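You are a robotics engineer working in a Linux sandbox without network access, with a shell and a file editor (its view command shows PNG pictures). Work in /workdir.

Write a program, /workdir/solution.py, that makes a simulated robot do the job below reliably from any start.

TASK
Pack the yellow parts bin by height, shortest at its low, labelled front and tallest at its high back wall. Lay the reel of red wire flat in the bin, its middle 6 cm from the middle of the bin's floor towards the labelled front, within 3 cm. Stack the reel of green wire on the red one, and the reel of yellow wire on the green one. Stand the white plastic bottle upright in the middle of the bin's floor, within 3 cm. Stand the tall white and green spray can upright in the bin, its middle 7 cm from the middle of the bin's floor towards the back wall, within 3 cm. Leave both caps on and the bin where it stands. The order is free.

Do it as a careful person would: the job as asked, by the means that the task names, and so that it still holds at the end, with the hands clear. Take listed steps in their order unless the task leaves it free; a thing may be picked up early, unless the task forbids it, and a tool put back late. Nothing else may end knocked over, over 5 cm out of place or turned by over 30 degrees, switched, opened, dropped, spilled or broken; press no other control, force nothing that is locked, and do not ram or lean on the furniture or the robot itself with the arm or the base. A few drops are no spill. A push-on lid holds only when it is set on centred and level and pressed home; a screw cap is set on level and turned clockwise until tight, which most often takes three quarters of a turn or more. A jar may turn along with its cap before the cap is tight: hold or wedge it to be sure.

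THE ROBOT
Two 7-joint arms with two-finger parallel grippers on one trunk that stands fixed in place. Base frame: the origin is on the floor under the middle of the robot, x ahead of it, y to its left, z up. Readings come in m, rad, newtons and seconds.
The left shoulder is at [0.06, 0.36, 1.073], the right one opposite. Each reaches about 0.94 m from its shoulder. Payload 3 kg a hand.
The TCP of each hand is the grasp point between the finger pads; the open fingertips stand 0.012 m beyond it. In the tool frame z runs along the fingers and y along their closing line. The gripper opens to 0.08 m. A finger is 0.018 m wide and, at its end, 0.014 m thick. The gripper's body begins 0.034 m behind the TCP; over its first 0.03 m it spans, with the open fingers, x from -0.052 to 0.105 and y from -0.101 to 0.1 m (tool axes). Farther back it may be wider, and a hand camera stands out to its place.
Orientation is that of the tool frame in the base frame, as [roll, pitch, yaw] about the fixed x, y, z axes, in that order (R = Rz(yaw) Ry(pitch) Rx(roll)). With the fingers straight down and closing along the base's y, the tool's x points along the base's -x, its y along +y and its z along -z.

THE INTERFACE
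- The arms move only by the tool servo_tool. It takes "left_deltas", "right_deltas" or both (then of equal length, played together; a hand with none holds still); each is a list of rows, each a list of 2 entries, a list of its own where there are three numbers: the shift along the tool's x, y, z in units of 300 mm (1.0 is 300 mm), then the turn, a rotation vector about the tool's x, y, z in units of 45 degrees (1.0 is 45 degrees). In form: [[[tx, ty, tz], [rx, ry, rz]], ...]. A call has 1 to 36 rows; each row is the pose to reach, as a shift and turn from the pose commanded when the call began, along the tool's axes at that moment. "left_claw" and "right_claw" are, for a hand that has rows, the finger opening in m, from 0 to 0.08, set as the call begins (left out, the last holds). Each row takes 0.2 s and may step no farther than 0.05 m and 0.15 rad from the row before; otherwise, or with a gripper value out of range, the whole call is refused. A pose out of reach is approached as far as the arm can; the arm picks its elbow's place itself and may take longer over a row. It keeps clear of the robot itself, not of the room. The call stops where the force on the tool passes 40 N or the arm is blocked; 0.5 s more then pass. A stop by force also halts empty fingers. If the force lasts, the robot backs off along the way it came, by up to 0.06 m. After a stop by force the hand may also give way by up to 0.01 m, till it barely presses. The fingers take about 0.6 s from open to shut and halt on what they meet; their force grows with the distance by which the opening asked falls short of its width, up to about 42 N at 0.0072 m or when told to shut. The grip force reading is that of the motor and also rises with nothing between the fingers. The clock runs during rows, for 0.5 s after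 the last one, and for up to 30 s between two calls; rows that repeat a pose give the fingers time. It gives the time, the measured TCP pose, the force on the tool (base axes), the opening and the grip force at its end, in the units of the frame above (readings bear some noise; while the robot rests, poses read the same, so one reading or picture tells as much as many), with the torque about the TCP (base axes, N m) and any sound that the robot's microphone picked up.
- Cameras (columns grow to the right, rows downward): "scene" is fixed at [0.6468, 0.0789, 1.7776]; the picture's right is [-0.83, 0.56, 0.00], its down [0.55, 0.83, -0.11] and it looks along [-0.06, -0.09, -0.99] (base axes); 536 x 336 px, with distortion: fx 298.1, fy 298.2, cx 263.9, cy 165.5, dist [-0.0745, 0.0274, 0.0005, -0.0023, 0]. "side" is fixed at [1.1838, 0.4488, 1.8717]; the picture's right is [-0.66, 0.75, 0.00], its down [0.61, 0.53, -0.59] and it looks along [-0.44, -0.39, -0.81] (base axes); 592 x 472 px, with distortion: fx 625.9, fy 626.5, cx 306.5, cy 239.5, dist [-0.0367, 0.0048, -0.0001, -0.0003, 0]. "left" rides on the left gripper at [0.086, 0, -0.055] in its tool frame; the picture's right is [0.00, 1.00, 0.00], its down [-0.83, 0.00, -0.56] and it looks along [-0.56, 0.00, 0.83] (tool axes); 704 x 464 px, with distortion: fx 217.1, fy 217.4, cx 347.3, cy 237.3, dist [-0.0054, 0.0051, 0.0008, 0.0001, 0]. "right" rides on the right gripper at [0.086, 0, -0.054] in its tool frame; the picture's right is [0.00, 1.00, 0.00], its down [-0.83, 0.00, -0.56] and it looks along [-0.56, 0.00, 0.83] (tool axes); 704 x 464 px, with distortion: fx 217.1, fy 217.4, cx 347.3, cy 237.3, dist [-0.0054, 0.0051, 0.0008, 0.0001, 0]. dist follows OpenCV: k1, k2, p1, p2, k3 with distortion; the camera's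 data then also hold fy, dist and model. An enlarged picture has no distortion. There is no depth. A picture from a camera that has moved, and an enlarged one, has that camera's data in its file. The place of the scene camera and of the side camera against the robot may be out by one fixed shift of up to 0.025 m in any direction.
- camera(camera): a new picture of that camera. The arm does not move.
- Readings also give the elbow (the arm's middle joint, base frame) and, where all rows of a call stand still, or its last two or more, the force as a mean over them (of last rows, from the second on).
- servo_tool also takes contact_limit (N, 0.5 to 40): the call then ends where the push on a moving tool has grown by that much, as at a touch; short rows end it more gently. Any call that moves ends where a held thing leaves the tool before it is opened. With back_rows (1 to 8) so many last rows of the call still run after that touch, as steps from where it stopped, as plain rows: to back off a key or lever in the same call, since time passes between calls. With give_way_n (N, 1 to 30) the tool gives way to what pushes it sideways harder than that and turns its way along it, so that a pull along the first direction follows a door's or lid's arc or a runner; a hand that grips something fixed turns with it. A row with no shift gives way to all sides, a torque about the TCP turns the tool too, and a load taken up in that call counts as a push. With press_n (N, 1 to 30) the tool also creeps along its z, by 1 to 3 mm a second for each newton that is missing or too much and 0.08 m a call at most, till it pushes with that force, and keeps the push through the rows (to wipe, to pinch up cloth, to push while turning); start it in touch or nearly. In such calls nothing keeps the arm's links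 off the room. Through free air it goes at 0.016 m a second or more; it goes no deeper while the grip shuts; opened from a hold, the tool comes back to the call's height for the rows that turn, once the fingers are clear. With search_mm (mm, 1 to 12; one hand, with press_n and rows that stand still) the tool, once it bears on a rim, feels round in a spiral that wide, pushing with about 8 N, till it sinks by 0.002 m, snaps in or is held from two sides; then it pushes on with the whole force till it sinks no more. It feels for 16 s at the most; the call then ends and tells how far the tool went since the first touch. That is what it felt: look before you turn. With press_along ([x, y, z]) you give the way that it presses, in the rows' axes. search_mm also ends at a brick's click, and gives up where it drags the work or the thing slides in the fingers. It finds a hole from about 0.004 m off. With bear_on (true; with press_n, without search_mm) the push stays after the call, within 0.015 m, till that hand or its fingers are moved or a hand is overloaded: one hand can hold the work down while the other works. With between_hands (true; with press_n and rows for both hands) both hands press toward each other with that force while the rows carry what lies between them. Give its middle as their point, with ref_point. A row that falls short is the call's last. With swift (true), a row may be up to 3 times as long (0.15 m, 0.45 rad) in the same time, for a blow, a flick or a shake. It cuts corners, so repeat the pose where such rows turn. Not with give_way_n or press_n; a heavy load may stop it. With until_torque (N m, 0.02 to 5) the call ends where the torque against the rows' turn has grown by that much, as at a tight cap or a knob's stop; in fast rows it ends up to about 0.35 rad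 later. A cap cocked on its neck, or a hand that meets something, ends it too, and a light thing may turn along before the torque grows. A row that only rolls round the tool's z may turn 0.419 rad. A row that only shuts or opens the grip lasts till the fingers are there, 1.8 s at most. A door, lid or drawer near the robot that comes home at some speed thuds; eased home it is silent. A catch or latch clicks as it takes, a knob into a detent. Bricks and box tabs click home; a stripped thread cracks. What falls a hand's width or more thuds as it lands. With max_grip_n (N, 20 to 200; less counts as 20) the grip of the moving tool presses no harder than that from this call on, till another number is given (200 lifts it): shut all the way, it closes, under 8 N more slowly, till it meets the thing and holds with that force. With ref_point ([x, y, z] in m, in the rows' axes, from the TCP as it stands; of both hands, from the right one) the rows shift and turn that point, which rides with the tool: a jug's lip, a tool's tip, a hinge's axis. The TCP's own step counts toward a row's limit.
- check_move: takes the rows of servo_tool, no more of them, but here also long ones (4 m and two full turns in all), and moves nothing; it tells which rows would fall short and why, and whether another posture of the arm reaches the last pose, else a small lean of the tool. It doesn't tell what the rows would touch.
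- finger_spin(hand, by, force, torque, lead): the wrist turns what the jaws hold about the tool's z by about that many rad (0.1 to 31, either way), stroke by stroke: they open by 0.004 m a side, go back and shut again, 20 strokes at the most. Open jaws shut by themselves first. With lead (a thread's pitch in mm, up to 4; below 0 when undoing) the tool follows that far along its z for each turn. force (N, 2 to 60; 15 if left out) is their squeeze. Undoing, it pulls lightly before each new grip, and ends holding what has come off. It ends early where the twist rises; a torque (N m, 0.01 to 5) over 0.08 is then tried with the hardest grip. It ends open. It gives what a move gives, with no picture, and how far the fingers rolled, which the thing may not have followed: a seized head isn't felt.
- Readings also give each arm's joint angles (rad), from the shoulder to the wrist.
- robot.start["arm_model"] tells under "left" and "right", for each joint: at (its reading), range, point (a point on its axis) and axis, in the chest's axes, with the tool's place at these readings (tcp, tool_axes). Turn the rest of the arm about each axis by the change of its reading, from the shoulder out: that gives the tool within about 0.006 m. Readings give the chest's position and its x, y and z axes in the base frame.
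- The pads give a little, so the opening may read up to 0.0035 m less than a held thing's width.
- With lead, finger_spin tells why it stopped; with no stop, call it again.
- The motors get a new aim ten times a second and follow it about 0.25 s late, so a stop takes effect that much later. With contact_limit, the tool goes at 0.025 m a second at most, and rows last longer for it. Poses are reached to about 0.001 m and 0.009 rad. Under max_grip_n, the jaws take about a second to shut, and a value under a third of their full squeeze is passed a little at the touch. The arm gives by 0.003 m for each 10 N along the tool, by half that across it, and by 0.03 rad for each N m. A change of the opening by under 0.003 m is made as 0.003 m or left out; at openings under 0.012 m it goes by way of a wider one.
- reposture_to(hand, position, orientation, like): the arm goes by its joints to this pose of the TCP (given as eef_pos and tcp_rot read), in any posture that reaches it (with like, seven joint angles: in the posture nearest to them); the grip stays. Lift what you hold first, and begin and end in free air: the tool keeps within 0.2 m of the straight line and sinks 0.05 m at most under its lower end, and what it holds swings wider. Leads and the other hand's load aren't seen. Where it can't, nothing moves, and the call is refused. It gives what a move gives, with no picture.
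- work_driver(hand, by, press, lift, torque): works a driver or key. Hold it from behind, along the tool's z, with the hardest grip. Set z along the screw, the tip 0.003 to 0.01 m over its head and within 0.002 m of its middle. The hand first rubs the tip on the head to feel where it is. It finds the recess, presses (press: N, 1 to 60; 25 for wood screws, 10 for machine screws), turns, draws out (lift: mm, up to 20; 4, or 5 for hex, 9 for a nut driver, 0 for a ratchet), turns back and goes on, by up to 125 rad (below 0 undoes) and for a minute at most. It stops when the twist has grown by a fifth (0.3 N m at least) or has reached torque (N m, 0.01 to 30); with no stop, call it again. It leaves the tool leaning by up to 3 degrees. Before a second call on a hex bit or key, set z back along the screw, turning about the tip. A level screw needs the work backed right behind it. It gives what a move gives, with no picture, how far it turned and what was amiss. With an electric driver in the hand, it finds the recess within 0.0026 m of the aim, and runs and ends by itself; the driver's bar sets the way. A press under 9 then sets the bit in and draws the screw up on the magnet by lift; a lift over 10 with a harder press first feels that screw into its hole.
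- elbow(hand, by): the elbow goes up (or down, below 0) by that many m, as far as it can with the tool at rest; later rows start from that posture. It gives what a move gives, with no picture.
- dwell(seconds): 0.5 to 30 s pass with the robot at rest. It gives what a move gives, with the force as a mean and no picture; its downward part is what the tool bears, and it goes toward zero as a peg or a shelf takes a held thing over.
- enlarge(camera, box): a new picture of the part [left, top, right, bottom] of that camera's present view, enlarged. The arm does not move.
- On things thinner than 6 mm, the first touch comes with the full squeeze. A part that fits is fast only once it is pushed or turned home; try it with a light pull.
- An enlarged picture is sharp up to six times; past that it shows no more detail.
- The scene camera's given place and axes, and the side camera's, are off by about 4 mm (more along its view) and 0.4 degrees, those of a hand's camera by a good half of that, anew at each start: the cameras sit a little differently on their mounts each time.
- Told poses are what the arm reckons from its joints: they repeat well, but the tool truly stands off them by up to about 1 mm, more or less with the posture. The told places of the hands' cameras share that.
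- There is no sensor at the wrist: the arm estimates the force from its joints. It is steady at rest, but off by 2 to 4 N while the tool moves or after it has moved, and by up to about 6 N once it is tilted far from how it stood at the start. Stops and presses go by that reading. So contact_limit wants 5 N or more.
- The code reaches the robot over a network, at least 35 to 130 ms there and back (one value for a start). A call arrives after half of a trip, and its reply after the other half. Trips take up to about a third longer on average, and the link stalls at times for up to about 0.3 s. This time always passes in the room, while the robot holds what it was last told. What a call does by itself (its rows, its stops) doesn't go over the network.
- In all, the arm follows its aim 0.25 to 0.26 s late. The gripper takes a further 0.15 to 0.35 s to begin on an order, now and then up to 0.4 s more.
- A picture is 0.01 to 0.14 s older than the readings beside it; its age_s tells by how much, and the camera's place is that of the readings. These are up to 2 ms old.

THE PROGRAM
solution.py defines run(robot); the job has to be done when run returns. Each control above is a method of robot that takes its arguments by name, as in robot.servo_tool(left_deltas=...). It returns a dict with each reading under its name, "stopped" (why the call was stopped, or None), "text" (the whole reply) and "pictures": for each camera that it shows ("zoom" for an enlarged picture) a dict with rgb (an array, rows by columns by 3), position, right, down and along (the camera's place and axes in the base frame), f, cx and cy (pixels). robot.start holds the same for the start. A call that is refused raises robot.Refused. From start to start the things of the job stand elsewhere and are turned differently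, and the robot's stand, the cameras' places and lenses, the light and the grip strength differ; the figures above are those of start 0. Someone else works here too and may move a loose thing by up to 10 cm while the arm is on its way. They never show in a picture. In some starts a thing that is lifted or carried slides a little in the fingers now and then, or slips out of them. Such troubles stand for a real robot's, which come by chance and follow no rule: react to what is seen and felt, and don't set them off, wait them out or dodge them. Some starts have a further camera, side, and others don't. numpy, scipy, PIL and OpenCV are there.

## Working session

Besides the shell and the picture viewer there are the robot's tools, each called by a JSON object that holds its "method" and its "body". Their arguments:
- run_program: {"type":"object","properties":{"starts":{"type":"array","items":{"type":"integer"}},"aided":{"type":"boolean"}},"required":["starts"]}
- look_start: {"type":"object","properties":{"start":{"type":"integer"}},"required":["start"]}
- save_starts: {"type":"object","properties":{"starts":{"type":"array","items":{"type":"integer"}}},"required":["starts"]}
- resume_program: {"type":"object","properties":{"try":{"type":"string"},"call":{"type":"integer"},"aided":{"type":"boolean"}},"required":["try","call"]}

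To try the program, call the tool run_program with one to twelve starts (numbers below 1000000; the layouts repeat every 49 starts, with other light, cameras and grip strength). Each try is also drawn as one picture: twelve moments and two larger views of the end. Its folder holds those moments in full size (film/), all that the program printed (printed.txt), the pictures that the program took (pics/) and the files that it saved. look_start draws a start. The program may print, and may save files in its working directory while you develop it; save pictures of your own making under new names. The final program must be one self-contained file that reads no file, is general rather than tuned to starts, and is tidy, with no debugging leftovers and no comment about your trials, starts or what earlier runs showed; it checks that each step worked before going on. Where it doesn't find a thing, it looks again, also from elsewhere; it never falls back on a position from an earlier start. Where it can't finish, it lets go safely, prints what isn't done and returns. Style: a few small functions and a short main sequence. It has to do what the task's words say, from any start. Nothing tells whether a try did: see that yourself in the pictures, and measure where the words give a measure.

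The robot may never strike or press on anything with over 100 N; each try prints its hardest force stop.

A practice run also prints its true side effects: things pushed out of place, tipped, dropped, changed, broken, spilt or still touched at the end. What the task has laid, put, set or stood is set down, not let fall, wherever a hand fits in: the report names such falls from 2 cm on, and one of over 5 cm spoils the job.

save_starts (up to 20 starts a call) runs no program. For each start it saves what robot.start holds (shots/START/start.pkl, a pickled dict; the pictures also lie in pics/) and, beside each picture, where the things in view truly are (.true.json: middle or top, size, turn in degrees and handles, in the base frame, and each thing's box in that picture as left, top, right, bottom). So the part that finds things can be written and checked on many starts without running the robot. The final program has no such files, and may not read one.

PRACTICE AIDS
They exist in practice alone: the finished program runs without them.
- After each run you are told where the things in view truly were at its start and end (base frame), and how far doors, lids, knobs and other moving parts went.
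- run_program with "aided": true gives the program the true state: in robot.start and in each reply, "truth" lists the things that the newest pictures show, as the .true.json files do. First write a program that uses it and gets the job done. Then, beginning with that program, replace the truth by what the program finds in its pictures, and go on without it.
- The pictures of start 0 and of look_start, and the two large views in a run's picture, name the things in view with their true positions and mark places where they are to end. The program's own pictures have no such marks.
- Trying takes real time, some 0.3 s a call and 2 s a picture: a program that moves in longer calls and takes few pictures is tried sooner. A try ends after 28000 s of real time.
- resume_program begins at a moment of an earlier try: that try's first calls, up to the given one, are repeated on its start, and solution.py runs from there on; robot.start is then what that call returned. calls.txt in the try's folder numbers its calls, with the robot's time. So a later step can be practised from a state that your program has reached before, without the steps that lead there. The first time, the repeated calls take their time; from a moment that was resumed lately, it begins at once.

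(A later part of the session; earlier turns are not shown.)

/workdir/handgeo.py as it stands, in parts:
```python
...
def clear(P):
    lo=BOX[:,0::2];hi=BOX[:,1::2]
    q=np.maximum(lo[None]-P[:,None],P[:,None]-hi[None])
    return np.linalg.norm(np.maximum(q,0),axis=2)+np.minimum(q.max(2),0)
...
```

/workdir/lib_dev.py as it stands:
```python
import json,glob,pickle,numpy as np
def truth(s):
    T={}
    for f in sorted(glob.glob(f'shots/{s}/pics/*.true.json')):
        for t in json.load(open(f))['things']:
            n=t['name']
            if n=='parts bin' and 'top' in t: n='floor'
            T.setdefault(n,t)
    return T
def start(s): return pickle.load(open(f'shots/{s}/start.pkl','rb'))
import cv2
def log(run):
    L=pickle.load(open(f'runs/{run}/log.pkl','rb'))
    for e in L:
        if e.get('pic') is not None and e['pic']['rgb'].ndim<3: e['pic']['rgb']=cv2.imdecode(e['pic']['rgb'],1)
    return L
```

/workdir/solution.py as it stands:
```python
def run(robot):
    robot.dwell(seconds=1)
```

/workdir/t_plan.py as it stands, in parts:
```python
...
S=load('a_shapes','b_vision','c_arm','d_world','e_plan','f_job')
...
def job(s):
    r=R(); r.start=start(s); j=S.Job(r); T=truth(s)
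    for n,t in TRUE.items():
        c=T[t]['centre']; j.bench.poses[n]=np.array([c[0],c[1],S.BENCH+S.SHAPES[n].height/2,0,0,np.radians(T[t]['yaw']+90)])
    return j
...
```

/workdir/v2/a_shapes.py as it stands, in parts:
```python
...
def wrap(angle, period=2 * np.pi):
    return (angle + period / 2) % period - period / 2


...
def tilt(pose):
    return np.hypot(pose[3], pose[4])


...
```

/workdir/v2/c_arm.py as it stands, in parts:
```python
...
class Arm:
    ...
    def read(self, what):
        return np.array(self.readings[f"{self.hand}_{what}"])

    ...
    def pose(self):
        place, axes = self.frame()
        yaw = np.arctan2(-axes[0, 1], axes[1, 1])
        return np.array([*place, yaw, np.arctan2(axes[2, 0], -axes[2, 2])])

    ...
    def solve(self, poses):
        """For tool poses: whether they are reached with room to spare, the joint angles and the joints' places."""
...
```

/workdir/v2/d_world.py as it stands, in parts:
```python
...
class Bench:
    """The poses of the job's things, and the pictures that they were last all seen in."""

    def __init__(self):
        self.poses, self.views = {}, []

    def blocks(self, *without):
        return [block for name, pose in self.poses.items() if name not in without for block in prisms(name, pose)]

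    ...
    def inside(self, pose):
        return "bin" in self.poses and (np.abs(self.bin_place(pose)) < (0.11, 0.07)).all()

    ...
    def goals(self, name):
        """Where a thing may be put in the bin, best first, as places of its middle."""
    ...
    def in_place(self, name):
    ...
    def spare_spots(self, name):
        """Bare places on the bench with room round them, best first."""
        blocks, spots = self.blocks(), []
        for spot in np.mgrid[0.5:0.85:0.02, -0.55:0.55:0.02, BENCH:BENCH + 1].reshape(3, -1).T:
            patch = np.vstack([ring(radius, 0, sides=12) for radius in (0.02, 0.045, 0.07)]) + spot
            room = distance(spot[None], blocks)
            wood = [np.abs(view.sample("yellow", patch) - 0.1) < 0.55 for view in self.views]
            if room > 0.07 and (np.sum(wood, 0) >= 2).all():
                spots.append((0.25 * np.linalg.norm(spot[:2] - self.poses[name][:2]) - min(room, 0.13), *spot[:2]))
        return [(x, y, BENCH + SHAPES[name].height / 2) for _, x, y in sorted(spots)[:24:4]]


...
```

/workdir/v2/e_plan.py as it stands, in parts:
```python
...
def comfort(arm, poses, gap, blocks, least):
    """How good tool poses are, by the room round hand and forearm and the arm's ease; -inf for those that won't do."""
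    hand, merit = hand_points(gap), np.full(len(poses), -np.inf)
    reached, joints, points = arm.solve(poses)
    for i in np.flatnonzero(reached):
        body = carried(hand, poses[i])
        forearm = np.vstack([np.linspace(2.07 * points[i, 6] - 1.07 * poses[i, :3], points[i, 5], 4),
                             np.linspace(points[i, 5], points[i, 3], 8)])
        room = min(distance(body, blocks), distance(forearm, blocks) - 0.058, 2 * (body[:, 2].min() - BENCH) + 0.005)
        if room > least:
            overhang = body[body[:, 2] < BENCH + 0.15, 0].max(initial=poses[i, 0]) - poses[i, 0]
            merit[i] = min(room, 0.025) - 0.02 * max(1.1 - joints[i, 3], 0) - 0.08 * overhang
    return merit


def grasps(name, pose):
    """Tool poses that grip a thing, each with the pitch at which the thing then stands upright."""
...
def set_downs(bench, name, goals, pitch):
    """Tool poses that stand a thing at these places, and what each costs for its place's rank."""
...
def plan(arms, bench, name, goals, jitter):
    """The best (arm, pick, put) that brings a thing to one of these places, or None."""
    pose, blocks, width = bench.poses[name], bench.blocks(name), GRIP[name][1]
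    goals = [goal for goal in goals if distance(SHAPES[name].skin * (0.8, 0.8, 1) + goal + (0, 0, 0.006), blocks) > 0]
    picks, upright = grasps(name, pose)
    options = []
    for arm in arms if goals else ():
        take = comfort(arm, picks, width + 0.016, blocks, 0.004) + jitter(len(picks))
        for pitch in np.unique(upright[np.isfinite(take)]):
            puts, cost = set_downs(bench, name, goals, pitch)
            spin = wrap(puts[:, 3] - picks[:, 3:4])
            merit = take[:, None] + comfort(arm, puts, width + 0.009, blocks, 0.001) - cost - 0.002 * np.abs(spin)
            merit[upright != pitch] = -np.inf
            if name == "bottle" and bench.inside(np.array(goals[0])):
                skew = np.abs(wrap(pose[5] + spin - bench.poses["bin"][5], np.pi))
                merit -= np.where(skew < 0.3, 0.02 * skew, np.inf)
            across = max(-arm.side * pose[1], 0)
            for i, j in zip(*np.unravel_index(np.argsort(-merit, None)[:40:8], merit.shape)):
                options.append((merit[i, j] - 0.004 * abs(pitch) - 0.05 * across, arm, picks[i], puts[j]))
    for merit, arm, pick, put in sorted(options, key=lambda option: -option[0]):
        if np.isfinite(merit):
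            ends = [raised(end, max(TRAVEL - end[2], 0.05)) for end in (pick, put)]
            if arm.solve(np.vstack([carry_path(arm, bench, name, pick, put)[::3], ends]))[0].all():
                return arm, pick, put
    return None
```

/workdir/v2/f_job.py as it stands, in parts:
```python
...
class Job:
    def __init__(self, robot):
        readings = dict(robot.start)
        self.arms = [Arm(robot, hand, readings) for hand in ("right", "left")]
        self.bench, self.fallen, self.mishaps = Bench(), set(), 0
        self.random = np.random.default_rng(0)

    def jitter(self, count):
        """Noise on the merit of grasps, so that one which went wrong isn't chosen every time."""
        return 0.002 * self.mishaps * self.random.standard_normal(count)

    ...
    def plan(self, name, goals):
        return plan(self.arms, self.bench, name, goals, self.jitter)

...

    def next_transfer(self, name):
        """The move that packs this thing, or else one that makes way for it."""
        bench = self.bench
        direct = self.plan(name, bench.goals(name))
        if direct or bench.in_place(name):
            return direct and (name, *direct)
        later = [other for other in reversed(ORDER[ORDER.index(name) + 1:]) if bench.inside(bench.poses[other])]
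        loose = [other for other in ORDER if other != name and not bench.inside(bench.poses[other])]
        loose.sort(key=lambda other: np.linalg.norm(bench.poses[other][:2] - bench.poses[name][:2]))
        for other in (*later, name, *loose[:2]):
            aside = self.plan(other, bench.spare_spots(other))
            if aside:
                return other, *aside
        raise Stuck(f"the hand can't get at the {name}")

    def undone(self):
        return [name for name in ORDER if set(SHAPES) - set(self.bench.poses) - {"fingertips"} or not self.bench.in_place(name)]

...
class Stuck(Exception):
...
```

```bash
cd /workdir && ls dev src runs | head -60; tail -90 dev/solution_aided2.py; cat montage.py
```

```text
dev:
cal.pkl
m0.png
m1.png
p0.txt
p1.txt
q.pkl
solution_aided2.py

runs:
003_start1
004_start29
005_start29
006_start0
006_start1
006_start10
006_start11
006_start12
006_start13
006_start14
006_start4
006_start5
006_start7
006_start8
006_start9
007_start10
007_start14
007_start5
007_start8
007_start9
008_start14

src:
a_geom.py
aided2.py
aided_main.py
b_arm.py
                    s.world[n] = np.array([c[0], c[1], z, np.radians(x['yaw'] + 90), np.radians(x['tilt'])])
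    def look(s, cam, tag, name=None):
        r = s.robot.camera(camera=cam); s.absorb(r)
        p = dict(r['pictures'][cam]); p['rgb'] = cv2.imencode('.png', p['rgb'])[1]
        s.log.append(dict(tag=tag, name=name, cam=cam, pic=p, truth=[t for t in r['truth'] if t['name'] in list(TRUE.values()) + ['lid', 'can cap']],
                          world={k: v.copy() for k, v in s.world.items()}, readings={k: v for k, v in s.readings.items() if k.startswith(HANDS) or k == 't'}))
    def prisms(s, but):
        return [b for n, p in s.world.items() if n != but for b in blocks(n, p)]
    def in_bin(s, u, v):
        b = s.world['bin']; return b[:2] + turn(b[3])[:2, :2] @ (u, v)
    def plan(s, name):
        k = kind(name); GRIP_Z['reel'] = 0.022 if name == 'red reel' else 0.018; me = s.world[name]; b = s.world['bin']; best = (-9, None)
        yaws = np.radians(np.arange(0, 360, 10)); prisms = s.prisms(name); gap = WIDTH[k]
        for arm in s.arms:
            if arm.side * me[1] < (-0.35 if name in ('yellow reel','bottle','can') else -0.02): continue
            for pitch in np.radians({'red reel': [21], 'green reel': [21, 15], 'yellow reel': [0, 10, 20], 'bottle': [-10, 0, 12, 24, 34], 'can': [-20, 0, 15, 30, 42]}[name]):
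                picks = [[*me[:2], me[2] - HEIGHT[k] / 2 + GRIP_Z[k], y, pitch] for y in yaws]
                if name == 'red reel':
                    puts = [[*s.in_bin(-0.051, side * 0.014), BENCH + 0.047, b[3] - side * np.pi / 2, pitch] for side in (1, -1)]
                elif k == 'reel':
                    under = s.world['red reel' if name == 'green reel' else 'green reel']
                    puts = [[*under[:2], under[2] + 0.012 + GRIP_Z[k], b[3] + y, pitch] for y in yaws]
                else:
                    puts = [[*s.in_bin(0.009 if k == 'bottle' else 0.073, 0), FLOOR + GRIP_Z[k], b[3] + y, pitch] for y in yaws]
                picks, puts = np.array(picks), np.array(puts)
                r2, s2 = clearance(arm, puts, gap + 0.008, [p for p in prisms if p[6] > BENCH + 0.06 or k != 'reel'] if name != 'yellow reel' else prisms, TRAVEL[k])
                if r2.max() <= 0: continue
                r1, s1 = clearance(arm, picks, gap + 0.02, prisms, TRAVEL[k])
                spin = wrap(puts[None, :, 3] - picks[:, None, 3])
                merit = (np.minimum(r1, 0.025) - 0.02 * s1)[:, None] + (np.minimum(r2, 0.02) - 0.02 * s2)[None] - 0.001 * abs(spin) - 0.004 * abs(pitch)
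                merit[(r1 < 0.005)] = -9; merit[:, r2 < 0.001] = -9
                if k == 'bottle':
                    skew = abs(wrap(me[3] + spin - b[3], np.pi)); merit -= 0.02 * skew; merit[skew > 0.3] = -9
                i, j = np.unravel_index(merit.argmax(), merit.shape)
                if merit[i, j] > best[0]: best = (merit[i, j], (arm, picks[i], puts[j], r1[i], r2[j]))
        return best[1]
    def park(s, arm):
        goal = [0.42, arm.side * 0.45, 1.12, 0, 0]
        if np.linalg.norm(arm.pose()[:3] - goal[:3]) > 0.01: arm.move(goal, claw=0.08)
    def say(s, tag, arm, name):
        p = arm.pose(); w = s.world[name]
        s.f.write(' '.join(map(str, (f"  {tag:6s} t={s.readings['t']:.0f} rel", np.round(1000 * ((w[:3] - p[:3]) @ turn(p[3]))).astype(int), 'tilt', round(np.degrees(w[4])), 'z', round(p[2] - BENCH, 4), 'gap', arm.read('finger_gap'), s.readings['stopped'] and s.readings['stopped'][:90] or '', s.readings.get('sound', ''), '\n')))); s.f.flush()
    def transfer(s, name):
        k = kind(name)
        for attempt in range(4):
            if s.world[name][4] > 0.2: print('TOPPLED', name, s.world[name]); return False
            plan = s.plan(name)
            if not plan: print('NOPLAN', name, s.world[name]); return False
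            arm, pick, put, r1, r2 = plan
            print(name, arm.hand, np.round(pick, 3), np.round(put, 3), round(r1, 4), round(r2, 4), file=s.f)
            for other in s.arms:
                if other is not arm: s.park(other)
            before = {n: p.copy() for n, p in s.world.items()}
            def moved(tag):
                m = [n for n in before if np.linalg.norm(before[n][:2] - s.world[n][:2]) > 0.004]
                if m: print('MOVED', tag, [(n, np.round(s.world[n] - before[n], 3)) for n in m])
                return m
            arm.move(at_height(arm.pose(), max(arm.pose()[2], TRAVEL[k])))
            arm.move(at_height(pick, TRAVEL[k]), claw=WIDTH[k] + 0.02); s.look(arm.hand, 'hover', name)
            if moved('hover'): continue
            arm.move(at_height(pick, pick[2] + 0.055)); s.absorb(s.readings)
            if moved('near'): continue
            arm.move(pick, 0.015); s.look(arm.hand, 'at', name)
            if moved('at'): continue
            arm.fingers(0); s.say('shut', arm, name)
            ok = arm.move(at_height(pick, TRAVEL[k]), 0.03); s.look(arm.hand, 'lifted', name); s.say('lifted', arm, name)
            if ok:
                ok = arm.move(at_height(put, TRAVEL[k]), 0.03); s.look(arm.hand, 'over', name); s.say('over', arm, name)
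            if ok:
                ok = arm.move(at_height(put, put[2] + 0.025), 0.02)
            if not ok or arm.read('finger_gap') < 0.02:
                print('SLIP', name); s.robot.dwell(seconds=2); s.look('scene', 'lost', name); s.look(arm.hand, 'lost', name); s.say('lost', arm, name); continue
            arm.move(at_height(put, put[2] - 0.006), 0.003, contact_limit=6); s.look(arm.hand, 'down', name); s.say('down', arm, name)
            arm.fingers(arm.read('finger_gap') + 0.009)
            arm.move(at_height(put, TRAVEL[k]), 0.03); s.look(arm.hand, 'done', name); s.say('done', arm, name)
            return True

def run(robot):
    s = Job(robot)
    try:
        for arm in s.arms: arm.move([0.58, arm.side * 0.36, 1.18, 0, 0.1])
        for arm in s.arms: s.look(arm.hand, 'survey')
        for arm, y in zip(s.arms, (-0.1, 0.16)): arm.move([0.58, y, 1.18, 0, 0.1])
        for arm in s.arms: s.look(arm.hand, 'survey')
        for name in list(TRUE)[:5]:
            if not s.transfer(name): break
        for arm in s.arms: s.park(arm)
        s.look('scene', 'end')
    finally:
        pickle.dump(s.log, open('log.pkl', 'wb'))
import sys,cv2,numpy as np
def montage(files,out,cols,scale=1.0,labels=None):
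    ims=[cv2.imread(f) if isinstance(f,str) else f for f in files]
    ims=[cv2.resize(i,None,fx=scale,fy=scale,interpolation=cv2.INTER_CUBIC if scale>1 else cv2.INTER_AREA) for i in ims]
    h=max(i.shape[0] for i in ims); w=max(i.shape[1] for i in ims)
    rows=(len(ims)+cols-1)//cols
    M=np.zeros((rows*h,cols*w,3),np.uint8)
    for k,i in enumerate(ims):
        r,c=divmod(k,cols); M[r*h:r*h+i.shape[0],c*w:c*w+i.shape[1]]=i
        if labels: cv2.putText(M,str(labels[k]),(c*w+4,r*h+16),0,0.55,(255,0,255),2)
    cv2.imwrite(out,M)
```

View /workdir/start0/pics/000_side.png

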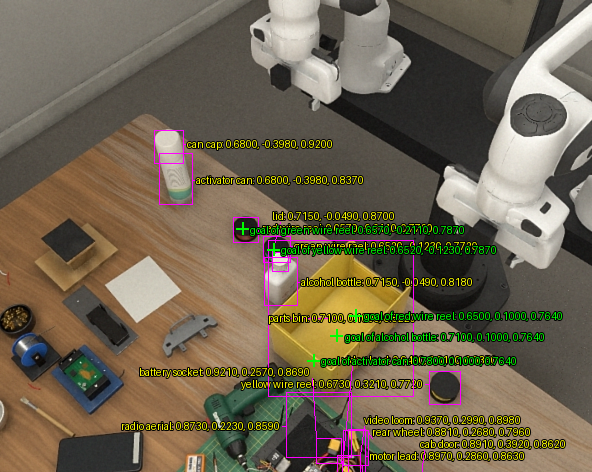

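```bash
cd /workdir && python - <<'EOF'
import re
p='v2/e_plan.py'; s=open(p).read()
s=s.replace('''    """How good tool poses are, by the room round hand and forearm and the arm's ease; -inf for those that won't do."""''','''    """Merits of tool poses, by the room round hand and forearm and the arm's ease (-inf: won't do), and their wrist rolls."""''')
s=s.replace('''            merit[i] = min(room, 0.025) - 0.02 * max(1.1 - joints[i, 3], 0) - 0.08 * overhang
    return merit
''','''            merit[i] = 0.01 * np.log(min(room, 0.02)) - 0.01 * max(1.1 - joints[i, 3], 0) - 0.06 * overhang
    return merit, joints[:, 6]
''')
s=s.replace('''        take = comfort(arm, picks, width + 0.016, blocks, 0.004) + jitter(len(picks))
''','''        take, first = comfort(arm, picks, width + 0.016, blocks, 0.004)
        take += jitter(len(picks))
''')
s=s.replace('''            spin = wrap(puts[:, 3] - picks[:, 3:4])
            merit = take[:, None] + comfort(arm, puts, width + 0.009, blocks, 0.001) - cost - 0.002 * np.abs(spin)
''','''            leave, last = comfort(arm, puts, width + 0.009, blocks, 0.001)
            merit = take[:, None] + leave - cost - 0.002 * np.abs(last - first[:, None])
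''')
s=s.replace("wrap(pose[5] + spin - bench","wrap(pose[5] + puts[:, 3] - picks[:, 3:4] - bench")
open(p,'w').write(s)
EOF
(python t_plan.py 'range(0,39,2)' > dev/p0.txt &  python t_plan.py 'range(1,39,2)' > dev/p1.txt; wait); sort -n dev/p0.txt dev/p1.txt
```

```text
 0 | r p 10 t   0  36  2 | r p  0 t  70  18  3 | l p 10 t  10  47 13 | r p 10 t  90  26 20 | r p-33 t  50 336 31 7
 1 | r p 21 t-100  26  4 | r p 10 t-110  11  3 | l p  0 t -10  23 14 | r p 10 t  10  16 20 | r p 33 t  30 268 34 5
 2 | r p 21 t -92  18  4 | NONE                | l p 10 t -32 147  9 | r p 10 t  -2  26 20 | r p-20 t  28 194 34 3
 3 | NONE                | r p 10 t  46  28  5 | l p  0 t -24  34 14 | r p 10 t  86  35 20 | r p 33 t  26 194 38 6
 4 | r p 21 t -45  27  4 | r p 21 t -85  21  6 | l p 10 t  45  41  9 | r p 10 t  45  99 20 | r p 10 t   5  41 37 7
 5 | r p 21 t -30  13  4 | r p 10 t   0  23  5 | l p 10 t -30  51 13 | r p  0 t  10  23 23 | r p-20 t  20 193 41 7
 6 | r p 21 t -21  57  4 | l p  0 t-151  13  5 | l p  0 t -11  58 14 | r p 10 t  -1  16 20 | r p 21 t  29 267 39 5
 7 | r p 10 t -20  23  2 | r p 10 t -40  22  4 | l p  0 t   0  17  8 | r p-10 t -30  35 20 | r p 33 t  30 235 32 6
 8 | NONE                | l p 21 t  50  50  6 | l p  0 t -20  31 14 | r p 21 t  70  66 16 | r p 48 t  30 295 33 5
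 9 | r p 21 t  69  12  4 | r p 21 t  -1  20  6 | l p 21 t -21  61  9 | r p  0 t  79  40 23 | r p  0 t  29 232 34 7
10 | r p 21 t  75  16  4 | r p  0 t -15  22  5 | l p  0 t -45  58 14 | r p 10 t  35  40 20 | r p-33 t  35 160 37 5
11 | r p 10 t  80  32  2 | r p 10 t -20  23  4 | l p 10 t 170  26 13 | r p 10 t   0  32 20 | r p 33 t  30 267 32 7
12 | r p 21 t -50  21  4 | l p 21 t  50   8  6 | l p  0 t -70 136 14 | r p 10 t  90  31 20 | r p-20 t  30 271 39 5
13 | r p 21 t  44  27  4 | r p 21 t   4  24  6 | l p 21 t  -6  18  9 | r p-20 t   4  26 18 | r p  0 t  24 205 35 6
14 | r p 10 t  70  15  2 | r p 10 t -10  18  5 | l p 10 t -30 142 13 | r p 10 t 120  10 20 | r p-20 t  20 139 36 6
15 | r p 21 t -60  34  4 | r p 21 t -30  20  6 | l p 10 t  10  67 13 | r p-10 t -20  76 20 | r p-20 t  10  82 41 6
16 | r p 10 t   0  37  2 | r p 10 t  80  40  4 | l p 10 t 170  31 13 | r p-10 t -60  36 20 | r p-33 t  30 338 40 7
17 | r p 21 t -50  27  4 | r p 21 t -60  19  6 | l p  0 t -30  76 14 | r p 10 t  20  27 20 | r p  0 t  50 295 36 7
18 | r p 21 t-210   5  4 | r p 21 t  10  17  4 | l p  0 t   0  20 14 | r p 10 t  30  27 20 | r p-33 t  20 163 40 4
19 | r p 21 t -70  20  4 | r p 10 t  30  23  5 | l p 10 t -20  43 13 | r p  0 t  60  20 23 | r p-20 t  20 131 34 6
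20 | r p 10 t  20  31  2 | r p 10 t   0  33  4 | l p 10 t  10  55 13 | r p-10 t   0   9 20 | r p-33 t  40 313 31 6
21 | r p 21 t -90  17  4 | r p 21 t -40  22  6 | l p 10 t 170  30 13 | r p  0 t  90  38 23 | r p-20 t  30 230 32 5
22 | r p 21 t -20  54  4 | l p 21 t  50  17  6 | l p  0 t -70 104 14 | r p 10 t  90  21 20 | r p 33 t  30 222 34 6
23 | r p 21 t -20  88  4 | r p 21 t -30  14  6 | l p  0 t -10  49 14 | l p 10 t   0  20 20 | r p-33 t  10  44 34 5
24 | r p 21 t   6  21  4 | r p 10 t-194  10  5 | l p  0 t -14  22 14 | r p 10 t  16  33 20 | r p-10 t  46 345 33 6
25 | r p 21 t-220  22  4 | r p 21 t   0  27  4 | l p  0 t -70  87 14 | r p-20 t -10 181 16 | r p-33 t  10  33 34 5
26 | r p 21 t -60  60  4 | r p  0 t  70  20  3 | l p 10 t -20  51 13 | r p  0 t -20  19 23 | r p-20 t  30 259 36 6
27 | r p 21 t   0  23  4 | r p 21 t   0  37  6 | l p 10 t  10  67 13 | r p-10 t  60  43 20 | r p-20 t  30 216 32 6
28 | r p 10 t  17  22  2 | r p  0 t  27  13  3 | l p  0 t  27  21 14 | r p-10 t -23  22 20 | r p 10 t  27 228 33 6
29 | r p 21 t -60  27  4 | r p 10 t -20  18  5 | l p 10 t  90 119 13 | r p 10 t   0  32 20 | r p-20 t  20 199 41 7
30 | r p 21 t -40  36  4 | r p 10 t  80  39  5 | l p 10 t  10  77 13 | r p  0 t  40  19 23 | r p 10 t  20 133 37 7
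31 | r p 21 t -50  30  4 | r p 21 t  10  51  4 | l p  0 t -10  26 14 | r p-10 t   0  20 20 | r p-20 t  40 324 32 5
32 | r p 21 t  40  70  4 | r p 21 t  20  13  4 | l p  0 t   0  18 14 | r p 10 t   0  32 20 | r p 10 t  40 391 36 6
33 | l p 21 t  66  21  4 | r p 21 t  16  25  4 | l p  0 t -24 126 14 | r p-10 t  56  77 20 | r p-20 t  26 275 34 6
34 | r p 10 t  80  19  2 | r p 21 t -60  16  6 | l p 10 t 170  25 13 | r p-10 t -10  65 20 | r p-20 t  30 249 36 6
35 | r p 21 t -10  20  4 | r p 21 t -50  25  6 | l p 10 t  10  89 13 | r p 10 t  40  46 21 | r p 10 t  40 372 41 7
36 | r p 21 t  49  40  4 | r p 10 t  49  22  5 | l p  0 t  19  17 14 | r p  0 t  79  45 23 | r p  0 t  39 298 34 7
37 | NONE                | l p 21 t  32  33  6 | l p  0 t -98  29 14 | r p 10 t  62  32 20 | r p-33 t  22 163 31 5
38 | r p 21 t -20  50  4 | l p 21 t  50  22  6 | l p  0 t -70 105 14 | r p 10 t  30  17 20 | r p-33 t  40 339 32 5
```

```bash
cd /workdir && cat > t12.py <<'EOF'
from t_plan import *
for s,name in ((8,'red reel'),(37,'red reel'),(3,'red reel'),(2,'green reel')):
    j=job(s); b=j.bench
    if name=='green reel': b.poses['red reel']=np.array([*b.goals('red reel')[0],0,0,0])
    print(s,{n:np.round(p[[0,1,5]],3).tolist() for n,p in b.poses.items()})
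    picks,up=S.grasps(name,b.poses[name]); blocks=b.blocks(name)
    for arm in j.arms:
        take,_=S.comfort(arm,picks,.069,blocks,.004)
        print(arm.hand,'picks',{float(p):int(np.isfinite(take[up==p]).sum()) for p in np.unique(up)})
        o={}
        for p in np.unique(up):
            puts,c=S.set_downs(b,name,b.goals(name),p)
            o[float(p)]=(int(np.isfinite(S.comfort(arm,puts,.062,blocks,.001)[0]).sum()),int(arm.solve(puts)[0].sum()))
        print(arm.hand,'puts',o)
EOF
python t12.py
```

```text
8 {'red reel': [0.685, -0.241, -0.75], 'green reel': [0.681, -0.098, 3.508], 'yellow reel': [0.721, 0.276, 4.52], 'bottle': [0.84, -0.145, -1.292], 'can': [0.838, -0.367, 0.175], 'bin': [0.76, 0.1, 0.0]}
right picks {-0.84: 0, -0.58: 23, -0.35: 28, -0.17: 29, 0.0: 30, 0.17: 31, 0.37: 33, 0.58: 31, 0.84: 16}
right puts {-0.84: (0, 25), -0.58: (0, 33), -0.35: (0, 35), -0.17: (0, 37), 0.0: (0, 30), 0.17: (0, 27), 0.37: (1, 26), 0.58: (0, 27), 0.84: (0, 27)}
left picks {-0.84: 0, -0.58: 6, -0.35: 0, -0.17: 0, 0.0: 0, 0.17: 0, 0.37: 0, 0.58: 5, 0.84: 7}
left puts {-0.84: (0, 15), -0.58: (0, 39), -0.35: (0, 56), -0.17: (0, 58), 0.0: (0, 60), 0.17: (1, 61), 0.37: (2, 64), 0.58: (0, 49), 0.84: (0, 32)}
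37 {'red reel': [0.706, -0.27, -0.942], 'green reel': [0.689, -0.108, -0.489], 'yellow reel': [0.724, 0.333, -1.187], 'bottle': [0.816, -0.127, 1.536], 'can': [0.838, -0.283, -1.501], 'bin': [0.743, 0.087, -0.489]}
right picks {-0.84: 0, -0.58: 12, -0.35: 14, -0.17: 20, 0.0: 20, 0.17: 21, 0.37: 14, 0.58: 14, 0.84: 11}
right puts {-0.84: (0, 24), -0.58: (0, 33), -0.35: (0, 35), -0.17: (0, 38), 0.0: (0, 29), 0.17: (0, 28), 0.37: (0, 26), 0.58: (0, 28), 0.84: (0, 26)}
left picks {-0.84: 0, -0.58: 0, -0.35: 0, -0.17: 0, 0.0: 0, 0.17: 0, 0.37: 0, 0.58: 0, 0.84: 0}
left puts {-0.84: (0, 16), -0.58: (0, 42), -0.35: (0, 56), -0.17: (0, 58), 0.0: (0, 60), 0.17: (2, 61), 0.37: (2, 64), 0.58: (0, 55), 0.84: (0, 35)}
3 {'red reel': [0.64, -0.26, -1.501], 'green reel': [0.622, -0.096, 1.187], 'yellow reel': [0.647, 0.359, -1.117], 'bottle': [0.719, -0.189, -0.576], 'can': [0.571, -0.243, 4.643], 'bin': [0.696, 0.102, 0.977]}
right picks {-0.84: 0, -0.58: 0, -0.35: 0, -0.17: 0, 0.0: 0, 0.17: 0, 0.37: 0, 0.58: 0, 0.84: 1}
right puts {-0.84: (0, 19), -0.58: (0, 37), -0.35: (0, 46), -0.17: (0, 58), 0.0: (0, 60), 0.17: (2, 62), 0.37: (2, 46), 0.58: (0, 38), 0.84: (0, 29)}
left picks {-0.84: 0, -0.58: 0, -0.35: 0, -0.17: 0, 0.0: 0, 0.17: 0, 0.37: 0, 0.58: 0, 0.84: 0}
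left puts {-0.84: (0, 18), -0.58: (0, 46), -0.35: (0, 56), -0.17: (0, 58), 0.0: (0, 60), 0.17: (2, 62), 0.37: (1, 64), 0.58: (0, 58), 0.84: (0, 37)}
2 {'red reel': [0.707, -0.042, 0.0], 'green reel': [0.69, -0.18, 0.0], 'yellow reel': [0.737, 0.265, 3.194], 'bottle': [0.756, -0.251, 0.087], 'can': [0.747, -0.406, 1.902], 'bin': [0.757, -0.058, -0.035]}
right picks {-0.84: 0, -0.58: 0, -0.35: 0, -0.17: 0, 0.0: 0, 0.17: 0, 0.37: 0, 0.58: 0, 0.84: 0}
right puts {-0.84: (0, 40), -0.58: (0, 76), -0.35: (0, 112), -0.17: (0, 116), 0.0: (0, 120), 0.17: (7, 124), 0.37: (7, 118), 0.58: (0, 85), 0.84: (0, 64)}
left picks {-0.84: 0, -0.58: 0, -0.35: 0, -0.17: 0, 0.0: 0, 0.17: 0, 0.37: 0, 0.58: 0, 0.84: 0}
left puts {-0.84: (0, 38), -0.58: (0, 72), -0.35: (0, 81), -0.17: (1, 113), 0.0: (9, 120), 0.17: (18, 118), 0.37: (2, 76), 0.58: (0, 68), 0.84: (0, 55)}
```

```bash
cd /workdir && sed -n 1,200p dev/solution_aided2.py | grep -n "def absorb" -A 16; ls runs/006_start14 runs/006_start14/pics | head -30; head -30 runs/006_start14/calls.txt | cut -c1-200
```

```text
runs/006_start14:
calls.txt
film
film.png
log.pkl
pics
printed.txt
solution.py

runs/006_start14/pics:
000_left.json
000_left.png
000_right.json
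000_right.png
000_scene.json
000_scene.png
000_side.json
000_side.png
003_right.json
003_right.png
004_left.json
004_left.png
008_right.json
008_right.png
009_left.json
009_left.png
014_right.json
014_right.png
017_right.json
017_right.png
1 1.7 s servo_tool
2 3.5 s servo_tool
3 3.6 s camera
4 3.7 s camera
5 5.9 s servo_tool
6 7.7 s servo_tool
7 7.8 s camera
8 7.9 s camera
9 10.6 s servo_tool
10 11.4 s servo_tool
11 15.7 s servo_tool
12 15.8 s camera
13 17.7 s servo_tool
14 17.8 s camera
15 19.2 s servo_tool
16 19.3 s camera
17 21.7 s servo_tool
18 23.9 s servo_tool
19 24.0 s camera
20 27.8 s servo_tool
21 31.1 s servo_tool
22 31.2 s camera
23 33.8 s dwell
24 33.9 s camera
25 34.0 s camera
26 38.7 s servo_tool
27 38.8 s camera
```

```bash
cd /workdir && grep -n "def absorb" -A 14 dev/solution_aided2.py; python - <<'EOF'
from lib_dev import *
L=log('006_start14')
for t in L[-1]['truth']: print(t)
print(L[-1]['readings'].keys())
print(start(3).keys())
EOF
```

```text
222:    def absorb(s, r):
223-        for n, t in TRUE.items():
224-            for x in r['truth']:
225-                if x['name'] == t and 'centre' in x:
226-                    c = x['centre']; k = kind(n)
227-                    z = BENCH if n == 'bin' else c[2] + {'reel': 0, 'bottle': 0.0015, 'can': 0.015}[k]
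228-                    s.world[n] = np.array([c[0], c[1], z, np.radians(x['yaw'] + 90), np.radians(x['tilt'])])
229-    def look(s, cam, tag, name=None):
230-        r = s.robot.camera(camera=cam); s.absorb(r)
231-        p = dict(r['pictures'][cam]); p['rgb'] = cv2.imencode('.png', p['rgb'])[1]
232-        s.log.append(dict(tag=tag, name=name, cam=cam, pic=p, truth=[t for t in r['truth'] if t['name'] in list(TRUE.values()) + ['lid', 'can cap']],
233-                          world={k: v.copy() for k, v in s.world.items()}, readings={k: v for k, v in s.readings.items() if k.startswith(HANDS) or k == 't'}))
234-    def prisms(s, but):
235-        return [b for n, p in s.world.items() if n != but for b in blocks(n, p)]
236-    def in_bin(s, u, v):
{'name': 'red wire reel', 'centre': [0.651, 0.027, 0.776], 'size': [0.054, 0.053, 0.024], 'yaw': 58.0, 'tilt': 0, 'foot_top_z': [0.764, 0.788]}
{'name': 'parts bin', 'top': [0.71, 0.05, 0.764], 'size': [0.136, 0.221], 'yaw': -90.0}
{'name': 'green wire reel', 'centre': [0.657, -0.111, 0.772], 'size': [0.054, 0.053, 0.024], 'yaw': -25.0, 'tilt': 0, 'foot_top_z': [0.76, 0.784]}
{'name': 'yellow wire reel', 'centre': [0.683, 0.366, 0.772], 'size': [0.054, 0.053, 0.024], 'yaw': -82.0, 'tilt': 0, 'foot_top_z': [0.76, 0.784]}
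{'name': 'alcohol bottle', 'centre': [0.754, -0.162, 0.818], 'size': [0.068, 0.042, 0.116], 'yaw': -25.0, 'tilt': 0, 'foot_top_z': [0.76, 0.876]}
{'name': 'activator can', 'centre': [0.766, -0.237, 0.837], 'size': [0.052, 0.052, 0.155], 'yaw': 173.0, 'tilt': 0, 'foot_top_z': [0.76, 0.915]}
{'name': 'can cap', 'centre': [0.766, -0.237, 0.92], 'size': [0.053, 0.053, 0.051], 'yaw': 173.0, 'tilt': 0, 'foot_top_z': [0.894, 0.945]}
dict_keys(['t', 'left_eef_pos', 'left_tcp_rot', 'left_force', 'left_torque', 'left_finger_gap', 'left_grip_force', 'left_joint angles', 'left_elbow', 'right_eef_pos', 'right_tcp_rot', 'right_force', 'right_torque', 'right_finger_gap', 'right_grip_force', 'right_joint angles', 'right_elbow', "right joints allow a turn about the tool's z of", "left joints allow a turn about the tool's z of", 'left_mean force', 'right_mean force'])
dict_keys(['stopped', 'text', 't', 'left_eef_pos', 'left_tcp_rot', 'left_force', 'left_torque', 'left_finger_gap', 'left_grip_force', 'left_joint angles', 'left_elbow', 'right_eef_pos', 'right_tcp_rot', 'right_force', 'right_torque', 'right_finger_gap', 'right_grip_force', 'right_joint angles', 'right_elbow', 'chest position', 'chest axes', 'pictures', 'arm_model'])
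```

```bash
cd /workdir && python - <<'EOF'
p='v2/f_job.py'; s=open(p).read()
old=s[s.index('    def next_transfer'):s.index('    def undone')]
new='''    def packable(self, name, changes):
        """Whether a thing could be packed after these changes of pose (None: out of the way)."""
        bench = Bench({other: pose for other, pose in {**self.bench.poses, **changes}.items() if pose is not None})
        return plan(self.arms, bench, name, bench.goals(name), self.jitter) is not None

    def next_transfer(self, name):
        """The move that packs this thing, or else one that makes way for it."""
        bench = self.bench
        direct = self.plan(name, bench.goals(name))
        if direct or bench.in_place(name):
            return direct and (name, *direct)
        later = [other for other in reversed(ORDER[ORDER.index(name) + 1:]) if bench.inside(bench.poses[other])]
        loose = [other for other in ORDER if other != name and not bench.inside(bench.poses[other])]
        loose.sort(key=lambda other: np.linalg.norm(bench.poses[other][:2] - bench.poses[name][:2]))
        for choosy in (True, False):
            for other in (*later, name, *loose[:2]):
                spots = bench.spare_spots(other)
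                if choosy and other not in later:
                    spots = (spot for spot in spots if self.packable(name, {other: np.array([*spot, 0, 0, 0])}))
                    if other != name and not self.packable(name, {other: None}):
                        continue
                for spot in spots:
                    aside = self.plan(other, [spot])
                    if aside:
                        return other, *aside
                    if not self.plan(other, bench.spare_spots(other)):
                        break
        raise Stuck(f"the hand can't get at the {name}")

'''
s=s.replace(old,new).replace("Bench(), set(), 0","Bench({}), set(), 0")
open(p,'w').write(s)
p='v2/d_world.py'; s=open(p).read()
s=s.replace('''    def __init__(self):
        self.poses, self.views = {}, []''','''    def __init__(self, poses):
        self.poses, self.views = poses, []''')
s=s.replace('''        return [(x, y, BENCH + SHAPES[name].height / 2) for _, x, y in sorted(spots)[:24:4]]
''','''        spread = []
        for _, x, y in sorted(spots):
            if all(np.hypot(x - other[0], y - other[1]) > 0.05 for other in spread):
                spread.append((x, y, BENCH + SHAPES[name].height / 2))
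        return spread[:12]
''')
open(p,'w').write(s)
EOF
cat > v2/z_dev.py <<'EOF'


# ================================================================ DEV TRAILER
import pickle as _pickle, time as _time, traceback as _tb
_TRUE = {"red reel": "red wire reel", "green reel": "green wire reel", "yellow reel": "yellow wire reel", "bottle": "alcohol bottle", "can": "activator can", "bin": "parts bin"}
_F = None
_W = {}
def _say(*a):
    print(*a, file=_F, flush=True)
def _r(x, n=3):
    return np.round(np.asarray(x, float), n).tolist()
def _absorb(r):
    for x in r.get('truth') or ():
        for n, t in _TRUE.items():
            if x['name'] == t and 'centre' in x:
                c = x['centre']
                _W[n] = np.array([c[0], c[1], c[2] + {'bottle': 0.0015, 'can': 0.015}.get(n, 0), x['tilt'], x['yaw'] + 90])
def _errs(bench, names=None):
    o = []
    for n in names or _TRUE:
        p = bench.poses.get(n)
        if p is None: o.append(f'{n[:3]} ?'); continue
        if n not in _W: o.append(f'{n[:3]} {_r(p)}'); continue
        w = _W[n]; d = (p[:3] - w[:3]) * 1000
        s = f'{n[:3]} {d[0]:.0f},{d[1]:.0f}' + (f',{d[2]:.0f}' if n != 'bin' and abs(d[2]) > 2 else '')
        if n in ('bin', 'bottle'): s += f' a{np.degrees(wrap(p[5] - np.radians(w[4]), np.pi)):.0f}'
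        if tilt(p) or w[3] > 3: s += f' tilt {np.degrees(tilt(p)):.0f}/{w[3]}'
        o.append(s)
    return ' | '.join(o)
class _Proxy:
    def __init__(s, robot):
        s.robot, s.start, s.Refused, s.log, s.n = robot, robot.start, robot.Refused, [], 0
        s.log.append(('start', {}, s.pack(robot.start))); _absorb(robot.start)
    def pack(s, r):
        r = {k: v for k, v in r.items() if k != 'text'}
        r['pictures'] = {k: {**p, 'rgb': cv2.imencode('.png', p['rgb'])[1]} for k, p in (r.get('pictures') or {}).items()}
        return r
    def __getattr__(s, name):
        def call(**kw):
            r = getattr(s.robot, name)(**kw); s.n += 1; _absorb(r)
            s.log.append((name, kw, s.pack(r)))
            if name != 'camera':
                h = 'left' if 'left_deltas' in kw or kw.get('hand') == 'left' else 'right'
                _say(f"    {s.n} t{r['t']:.0f} {h[0]} rows{len(kw.get(h + '_deltas', ()))} {_r(r[h + '_eef_pos'])} gap {r[h + '_finger_gap']:.4f}", (r['stopped'] or '')[:100], r.get('sound') or '')
            return r
        return call
def _wrap(cls, name, after):
    f = getattr(cls, name)
    def g(self, *a, **k):
        t = _time.process_time(); r = f(self, *a, **k); after(self, a, r, _time.process_time() - t); return r
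    setattr(cls, name, g)
_wrap(Bench, 'update', lambda b, a, r, t: _say(f'SURVEY {t:.0f}s missing {r} doubted {a[1:]}:', _errs(b)))
_wrap(Bench, 'unchanged', lambda b, a, r, t: _say(f'  LOOK {r}', _errs(b, [a[1]])))
_wrap(Job, 'next_transfer', lambda j, a, r, t: _say(f'PLAN {a[0]} {t:.0f}s ->', r and (r[0], r[1].hand, _r(r[2]), _r(r[3]))))
_wrap(Job, 'transfer', lambda j, a, r, t: _say(f'DONE {a[0]} {r}', _errs(j.bench, [a[0]]), 'true', _r(_W.get(a[0], ()))))
_run = run
def run(robot):
    global _F
    _F = open('trace.txt', 'w'); _W.clear()
    p = _Proxy(robot)
    try:
        _run(p)
    except Exception:
        _say(_tb.format_exc()); print(_tb.format_exc()[-600:])
    finally:
        _pickle.dump(p.log, open('log.pkl', 'wb'))
EOF
cat > build.sh <<'EOF'
#!/bin/sh
cd /workdir
cat v2/[a-f]_*.py > solution.py
[ "$1" = final ] || cat v2/z_dev.py >> solution.py
python -c "import ast;ast.parse(open('solution.py').read())" && wc -l solution.py
EOF
chmod +x build.sh; ./build.sh
```

```text
869 solution.py
```

{"method": "run_program", "body": {"starts": [1,29], "aided": true}}

```text
start 1: the program ran to its end; ended at 399 s after 203 calls; force stops 0; side effects: none; picture: runs/009_start1/film.png
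truly, at the start (base frame, m): red wire reel middle [0.713, -0.256, 0.772], turned 44.0 degrees; parts bin top [0.76, 0.05, 0.764], turned -90.0 degrees; green wire reel middle [0.717, -0.141, 0.772], turned -9.0 degrees; yellow wire reel middle [0.712, 0.202, 0.772], turned -117.0 degrees; alcohol bottle middle [0.809, -0.113, 0.818], turned -101.0 degrees; activator can middle [0.705, -0.387, 0.837], turned 170.0 degrees; can cap middle [0.705, -0.387, 0.92], turned 170.0 degrees; parts bin middle [0.76, 0.05, 0.822], turned -90.0 degrees; lid middle [0.809, -0.113, 0.87], turned -101.0 degrees; radio aerial middle [0.923, 0.173, 0.859], turned to 0.6 degrees (shut -45.0, open 3.0); motor lead middle [0.947, 0.235, 0.863], turned to -0.0 degrees (shut 0.0, open 60.0); battery socket middle [0.971, 0.207, 0.869], turned to 0.0 degrees (shut -25.0, open 0.0); video lead middle [0.999, 0.261, 0.935], turned to 0.0 degrees (shut -50.0, open 50.0); video loom middle [0.987, 0.249, 0.898], turned to -0.0 degrees (shut -25.0, open 25.0); cooling fan middle [1.0, 0.297, 0.946], turned to 0.0 degrees (shut 0.0, open 360.0); rear wheel middle [0.932, 0.218, 0.796], turned to 0.0 degrees (shut 0.0, open 360.0)
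truly, at the end (base frame, m): red wire reel middle [0.71, 0.065, 0.776], turned -55.0 degrees; green wire reel middle [0.714, 0.066, 0.8], turned 47.0 degrees; yellow wire reel middle [0.713, 0.068, 0.824], turned -137.0 degrees; alcohol bottle middle [0.772, 0.049, 0.822], turned -101.0 degrees; activator can middle [0.705, -0.387, 0.837], turned 170.0 degrees; can cap middle [0.705, -0.387, 0.92], turned 170.0 degrees
truly, parts that move: radio aerial turns from -45 (shut) to 3 (open) degrees: 0.6 at the start, 0.6 to 0.6 on the way, 0.6 at the end; motor lead turns from 0 (shut) to 60 (open) degrees: -0 at the start, -0 to -0 on the way, -0 at the end; battery socket turns from -25 (shut) to 0 (open) degrees: 0 at the start, 0 to 0 on the way, 0 at the end; video lead turns from -50 (shut) to 50 (open) degrees: 0 at the start, 0 to 0 on the way, 0 at the end; video loom turns from -25 (shut) to 25 (open) degrees: -0 at the start, -0 to -0 on the way, -0 at the end; cooling fan turns from 0 (shut) to 360 (open) degrees: 0 at the start, 0 to 0 on the way, 0 at the end; rear wheel turns from 0 (shut) to 360 (open) degrees: 0 at the start, 0 to 0 on the way, 0 at the end; cab door turns from 0 (shut) to 65 (open) degrees: 0 at the start, 0 to 0 on the way, 0 at the end
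Stopped: I can't find the red reel
Not done: green reel, yellow reel, can

start 29: the program ran to its end; ended at 217 s after 105 calls; force stops 0; side effects: none; picture: runs/009_start29/film.png
truly, at the start (base frame, m): red wire reel middle [0.614, -0.185, 0.772], turned -93.0 degrees; parts bin top [0.66, 0.1, 0.764], turned -90.0 degrees; green wire reel middle [0.608, -0.071, 0.772], turned 111.0 degrees; yellow wire reel middle [0.632, 0.402, 0.772], turned 135.0 degrees; alcohol bottle middle [0.73, -0.1, 0.818], turned -90.0 degrees; activator can middle [0.729, -0.267, 0.837], turned -121.0 degrees; can cap middle [0.729, -0.267, 0.92], turned -121.0 degrees; lid middle [0.73, -0.1, 0.87], turned -90.0 degrees; parts bin middle [0.66, 0.1, 0.822], turned -90.0 degrees; radio aerial middle [0.823, 0.223, 0.859], turned to 0.6 degrees (shut -45.0, open 3.0); fresh paper towel middle [0.85, -0.27, 0.76], its own corners [[0.802, -0.205, 0.76], [0.789, -0.324, 0.76], [0.898, -0.336, 0.76], [0.911, -0.216, 0.76]], 100% lying open; motor lead middle [0.847, 0.285, 0.863], turned to -0.0 degrees (shut 0.0, open 60.0); printed bumper middle [0.861, -0.116, 0.778], turned -10.0 degrees; battery socket middle [0.871, 0.257, 0.869], turned to 0.0 degrees (shut -25.0, open 0.0); rear wheel middle [0.832, 0.268, 0.796], turned to 0.0 degrees (shut 0.0, open 360.0); video loom middle [0.887, 0.299, 0.898], turned to -0.0 degrees (shut -25.0, open 25.0)
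truly, at the end (base frame, m): red wire reel middle [0.607, 0.085, 0.776], turned -152.0 degrees; parts bin top [0.66, 0.1, 0.764], turned -90.0 degrees; green wire reel middle [0.611, 0.084, 0.8], turned 90.0 degrees; yellow wire reel middle [0.607, 0.084, 0.824], turned -154.0 degrees; alcohol bottle middle [0.668, 0.101, 0.822], turned -90.0 degrees; activator can middle [0.729, 0.098, 0.841], turned -91.0 degrees
truly, parts that move: radio aerial turns from -45 (shut) to 3 (open) degrees: 0.6 at the start, 0.6 to 0.6 on the way, 0.6 at the end; motor lead turns from 0 (shut) to 60 (open) degrees: -0 at the start, -0 to -0 on the way, -0 at the end; battery socket turns from -25 (shut) to 0 (open) degrees: 0 at the start, 0 to 0 on the way, 0 at the end; rear wheel turns from 0 (shut) to 360 (open) degrees: 0 at the start, 0 to 0 on the way, 0 at the end; video loom turns from -25 (shut) to 25 (open) degrees: -0 at the start, -0 to -0 on the way, -0 at the end; video lead turns from -50 (shut) to 50 (open) degrees: 0 at the start, 0 to 0 on the way, 0 at the end; cab door turns from 0 (shut) to 65 (open) degrees: 0 at the start, 0 to 0 on the way, 0 at the end; cooling fan turns from 0 (shut) to 360 (open) degrees: 0 at the start, 0 to 0 on the way, 0 at the end
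The bin is packed.
```

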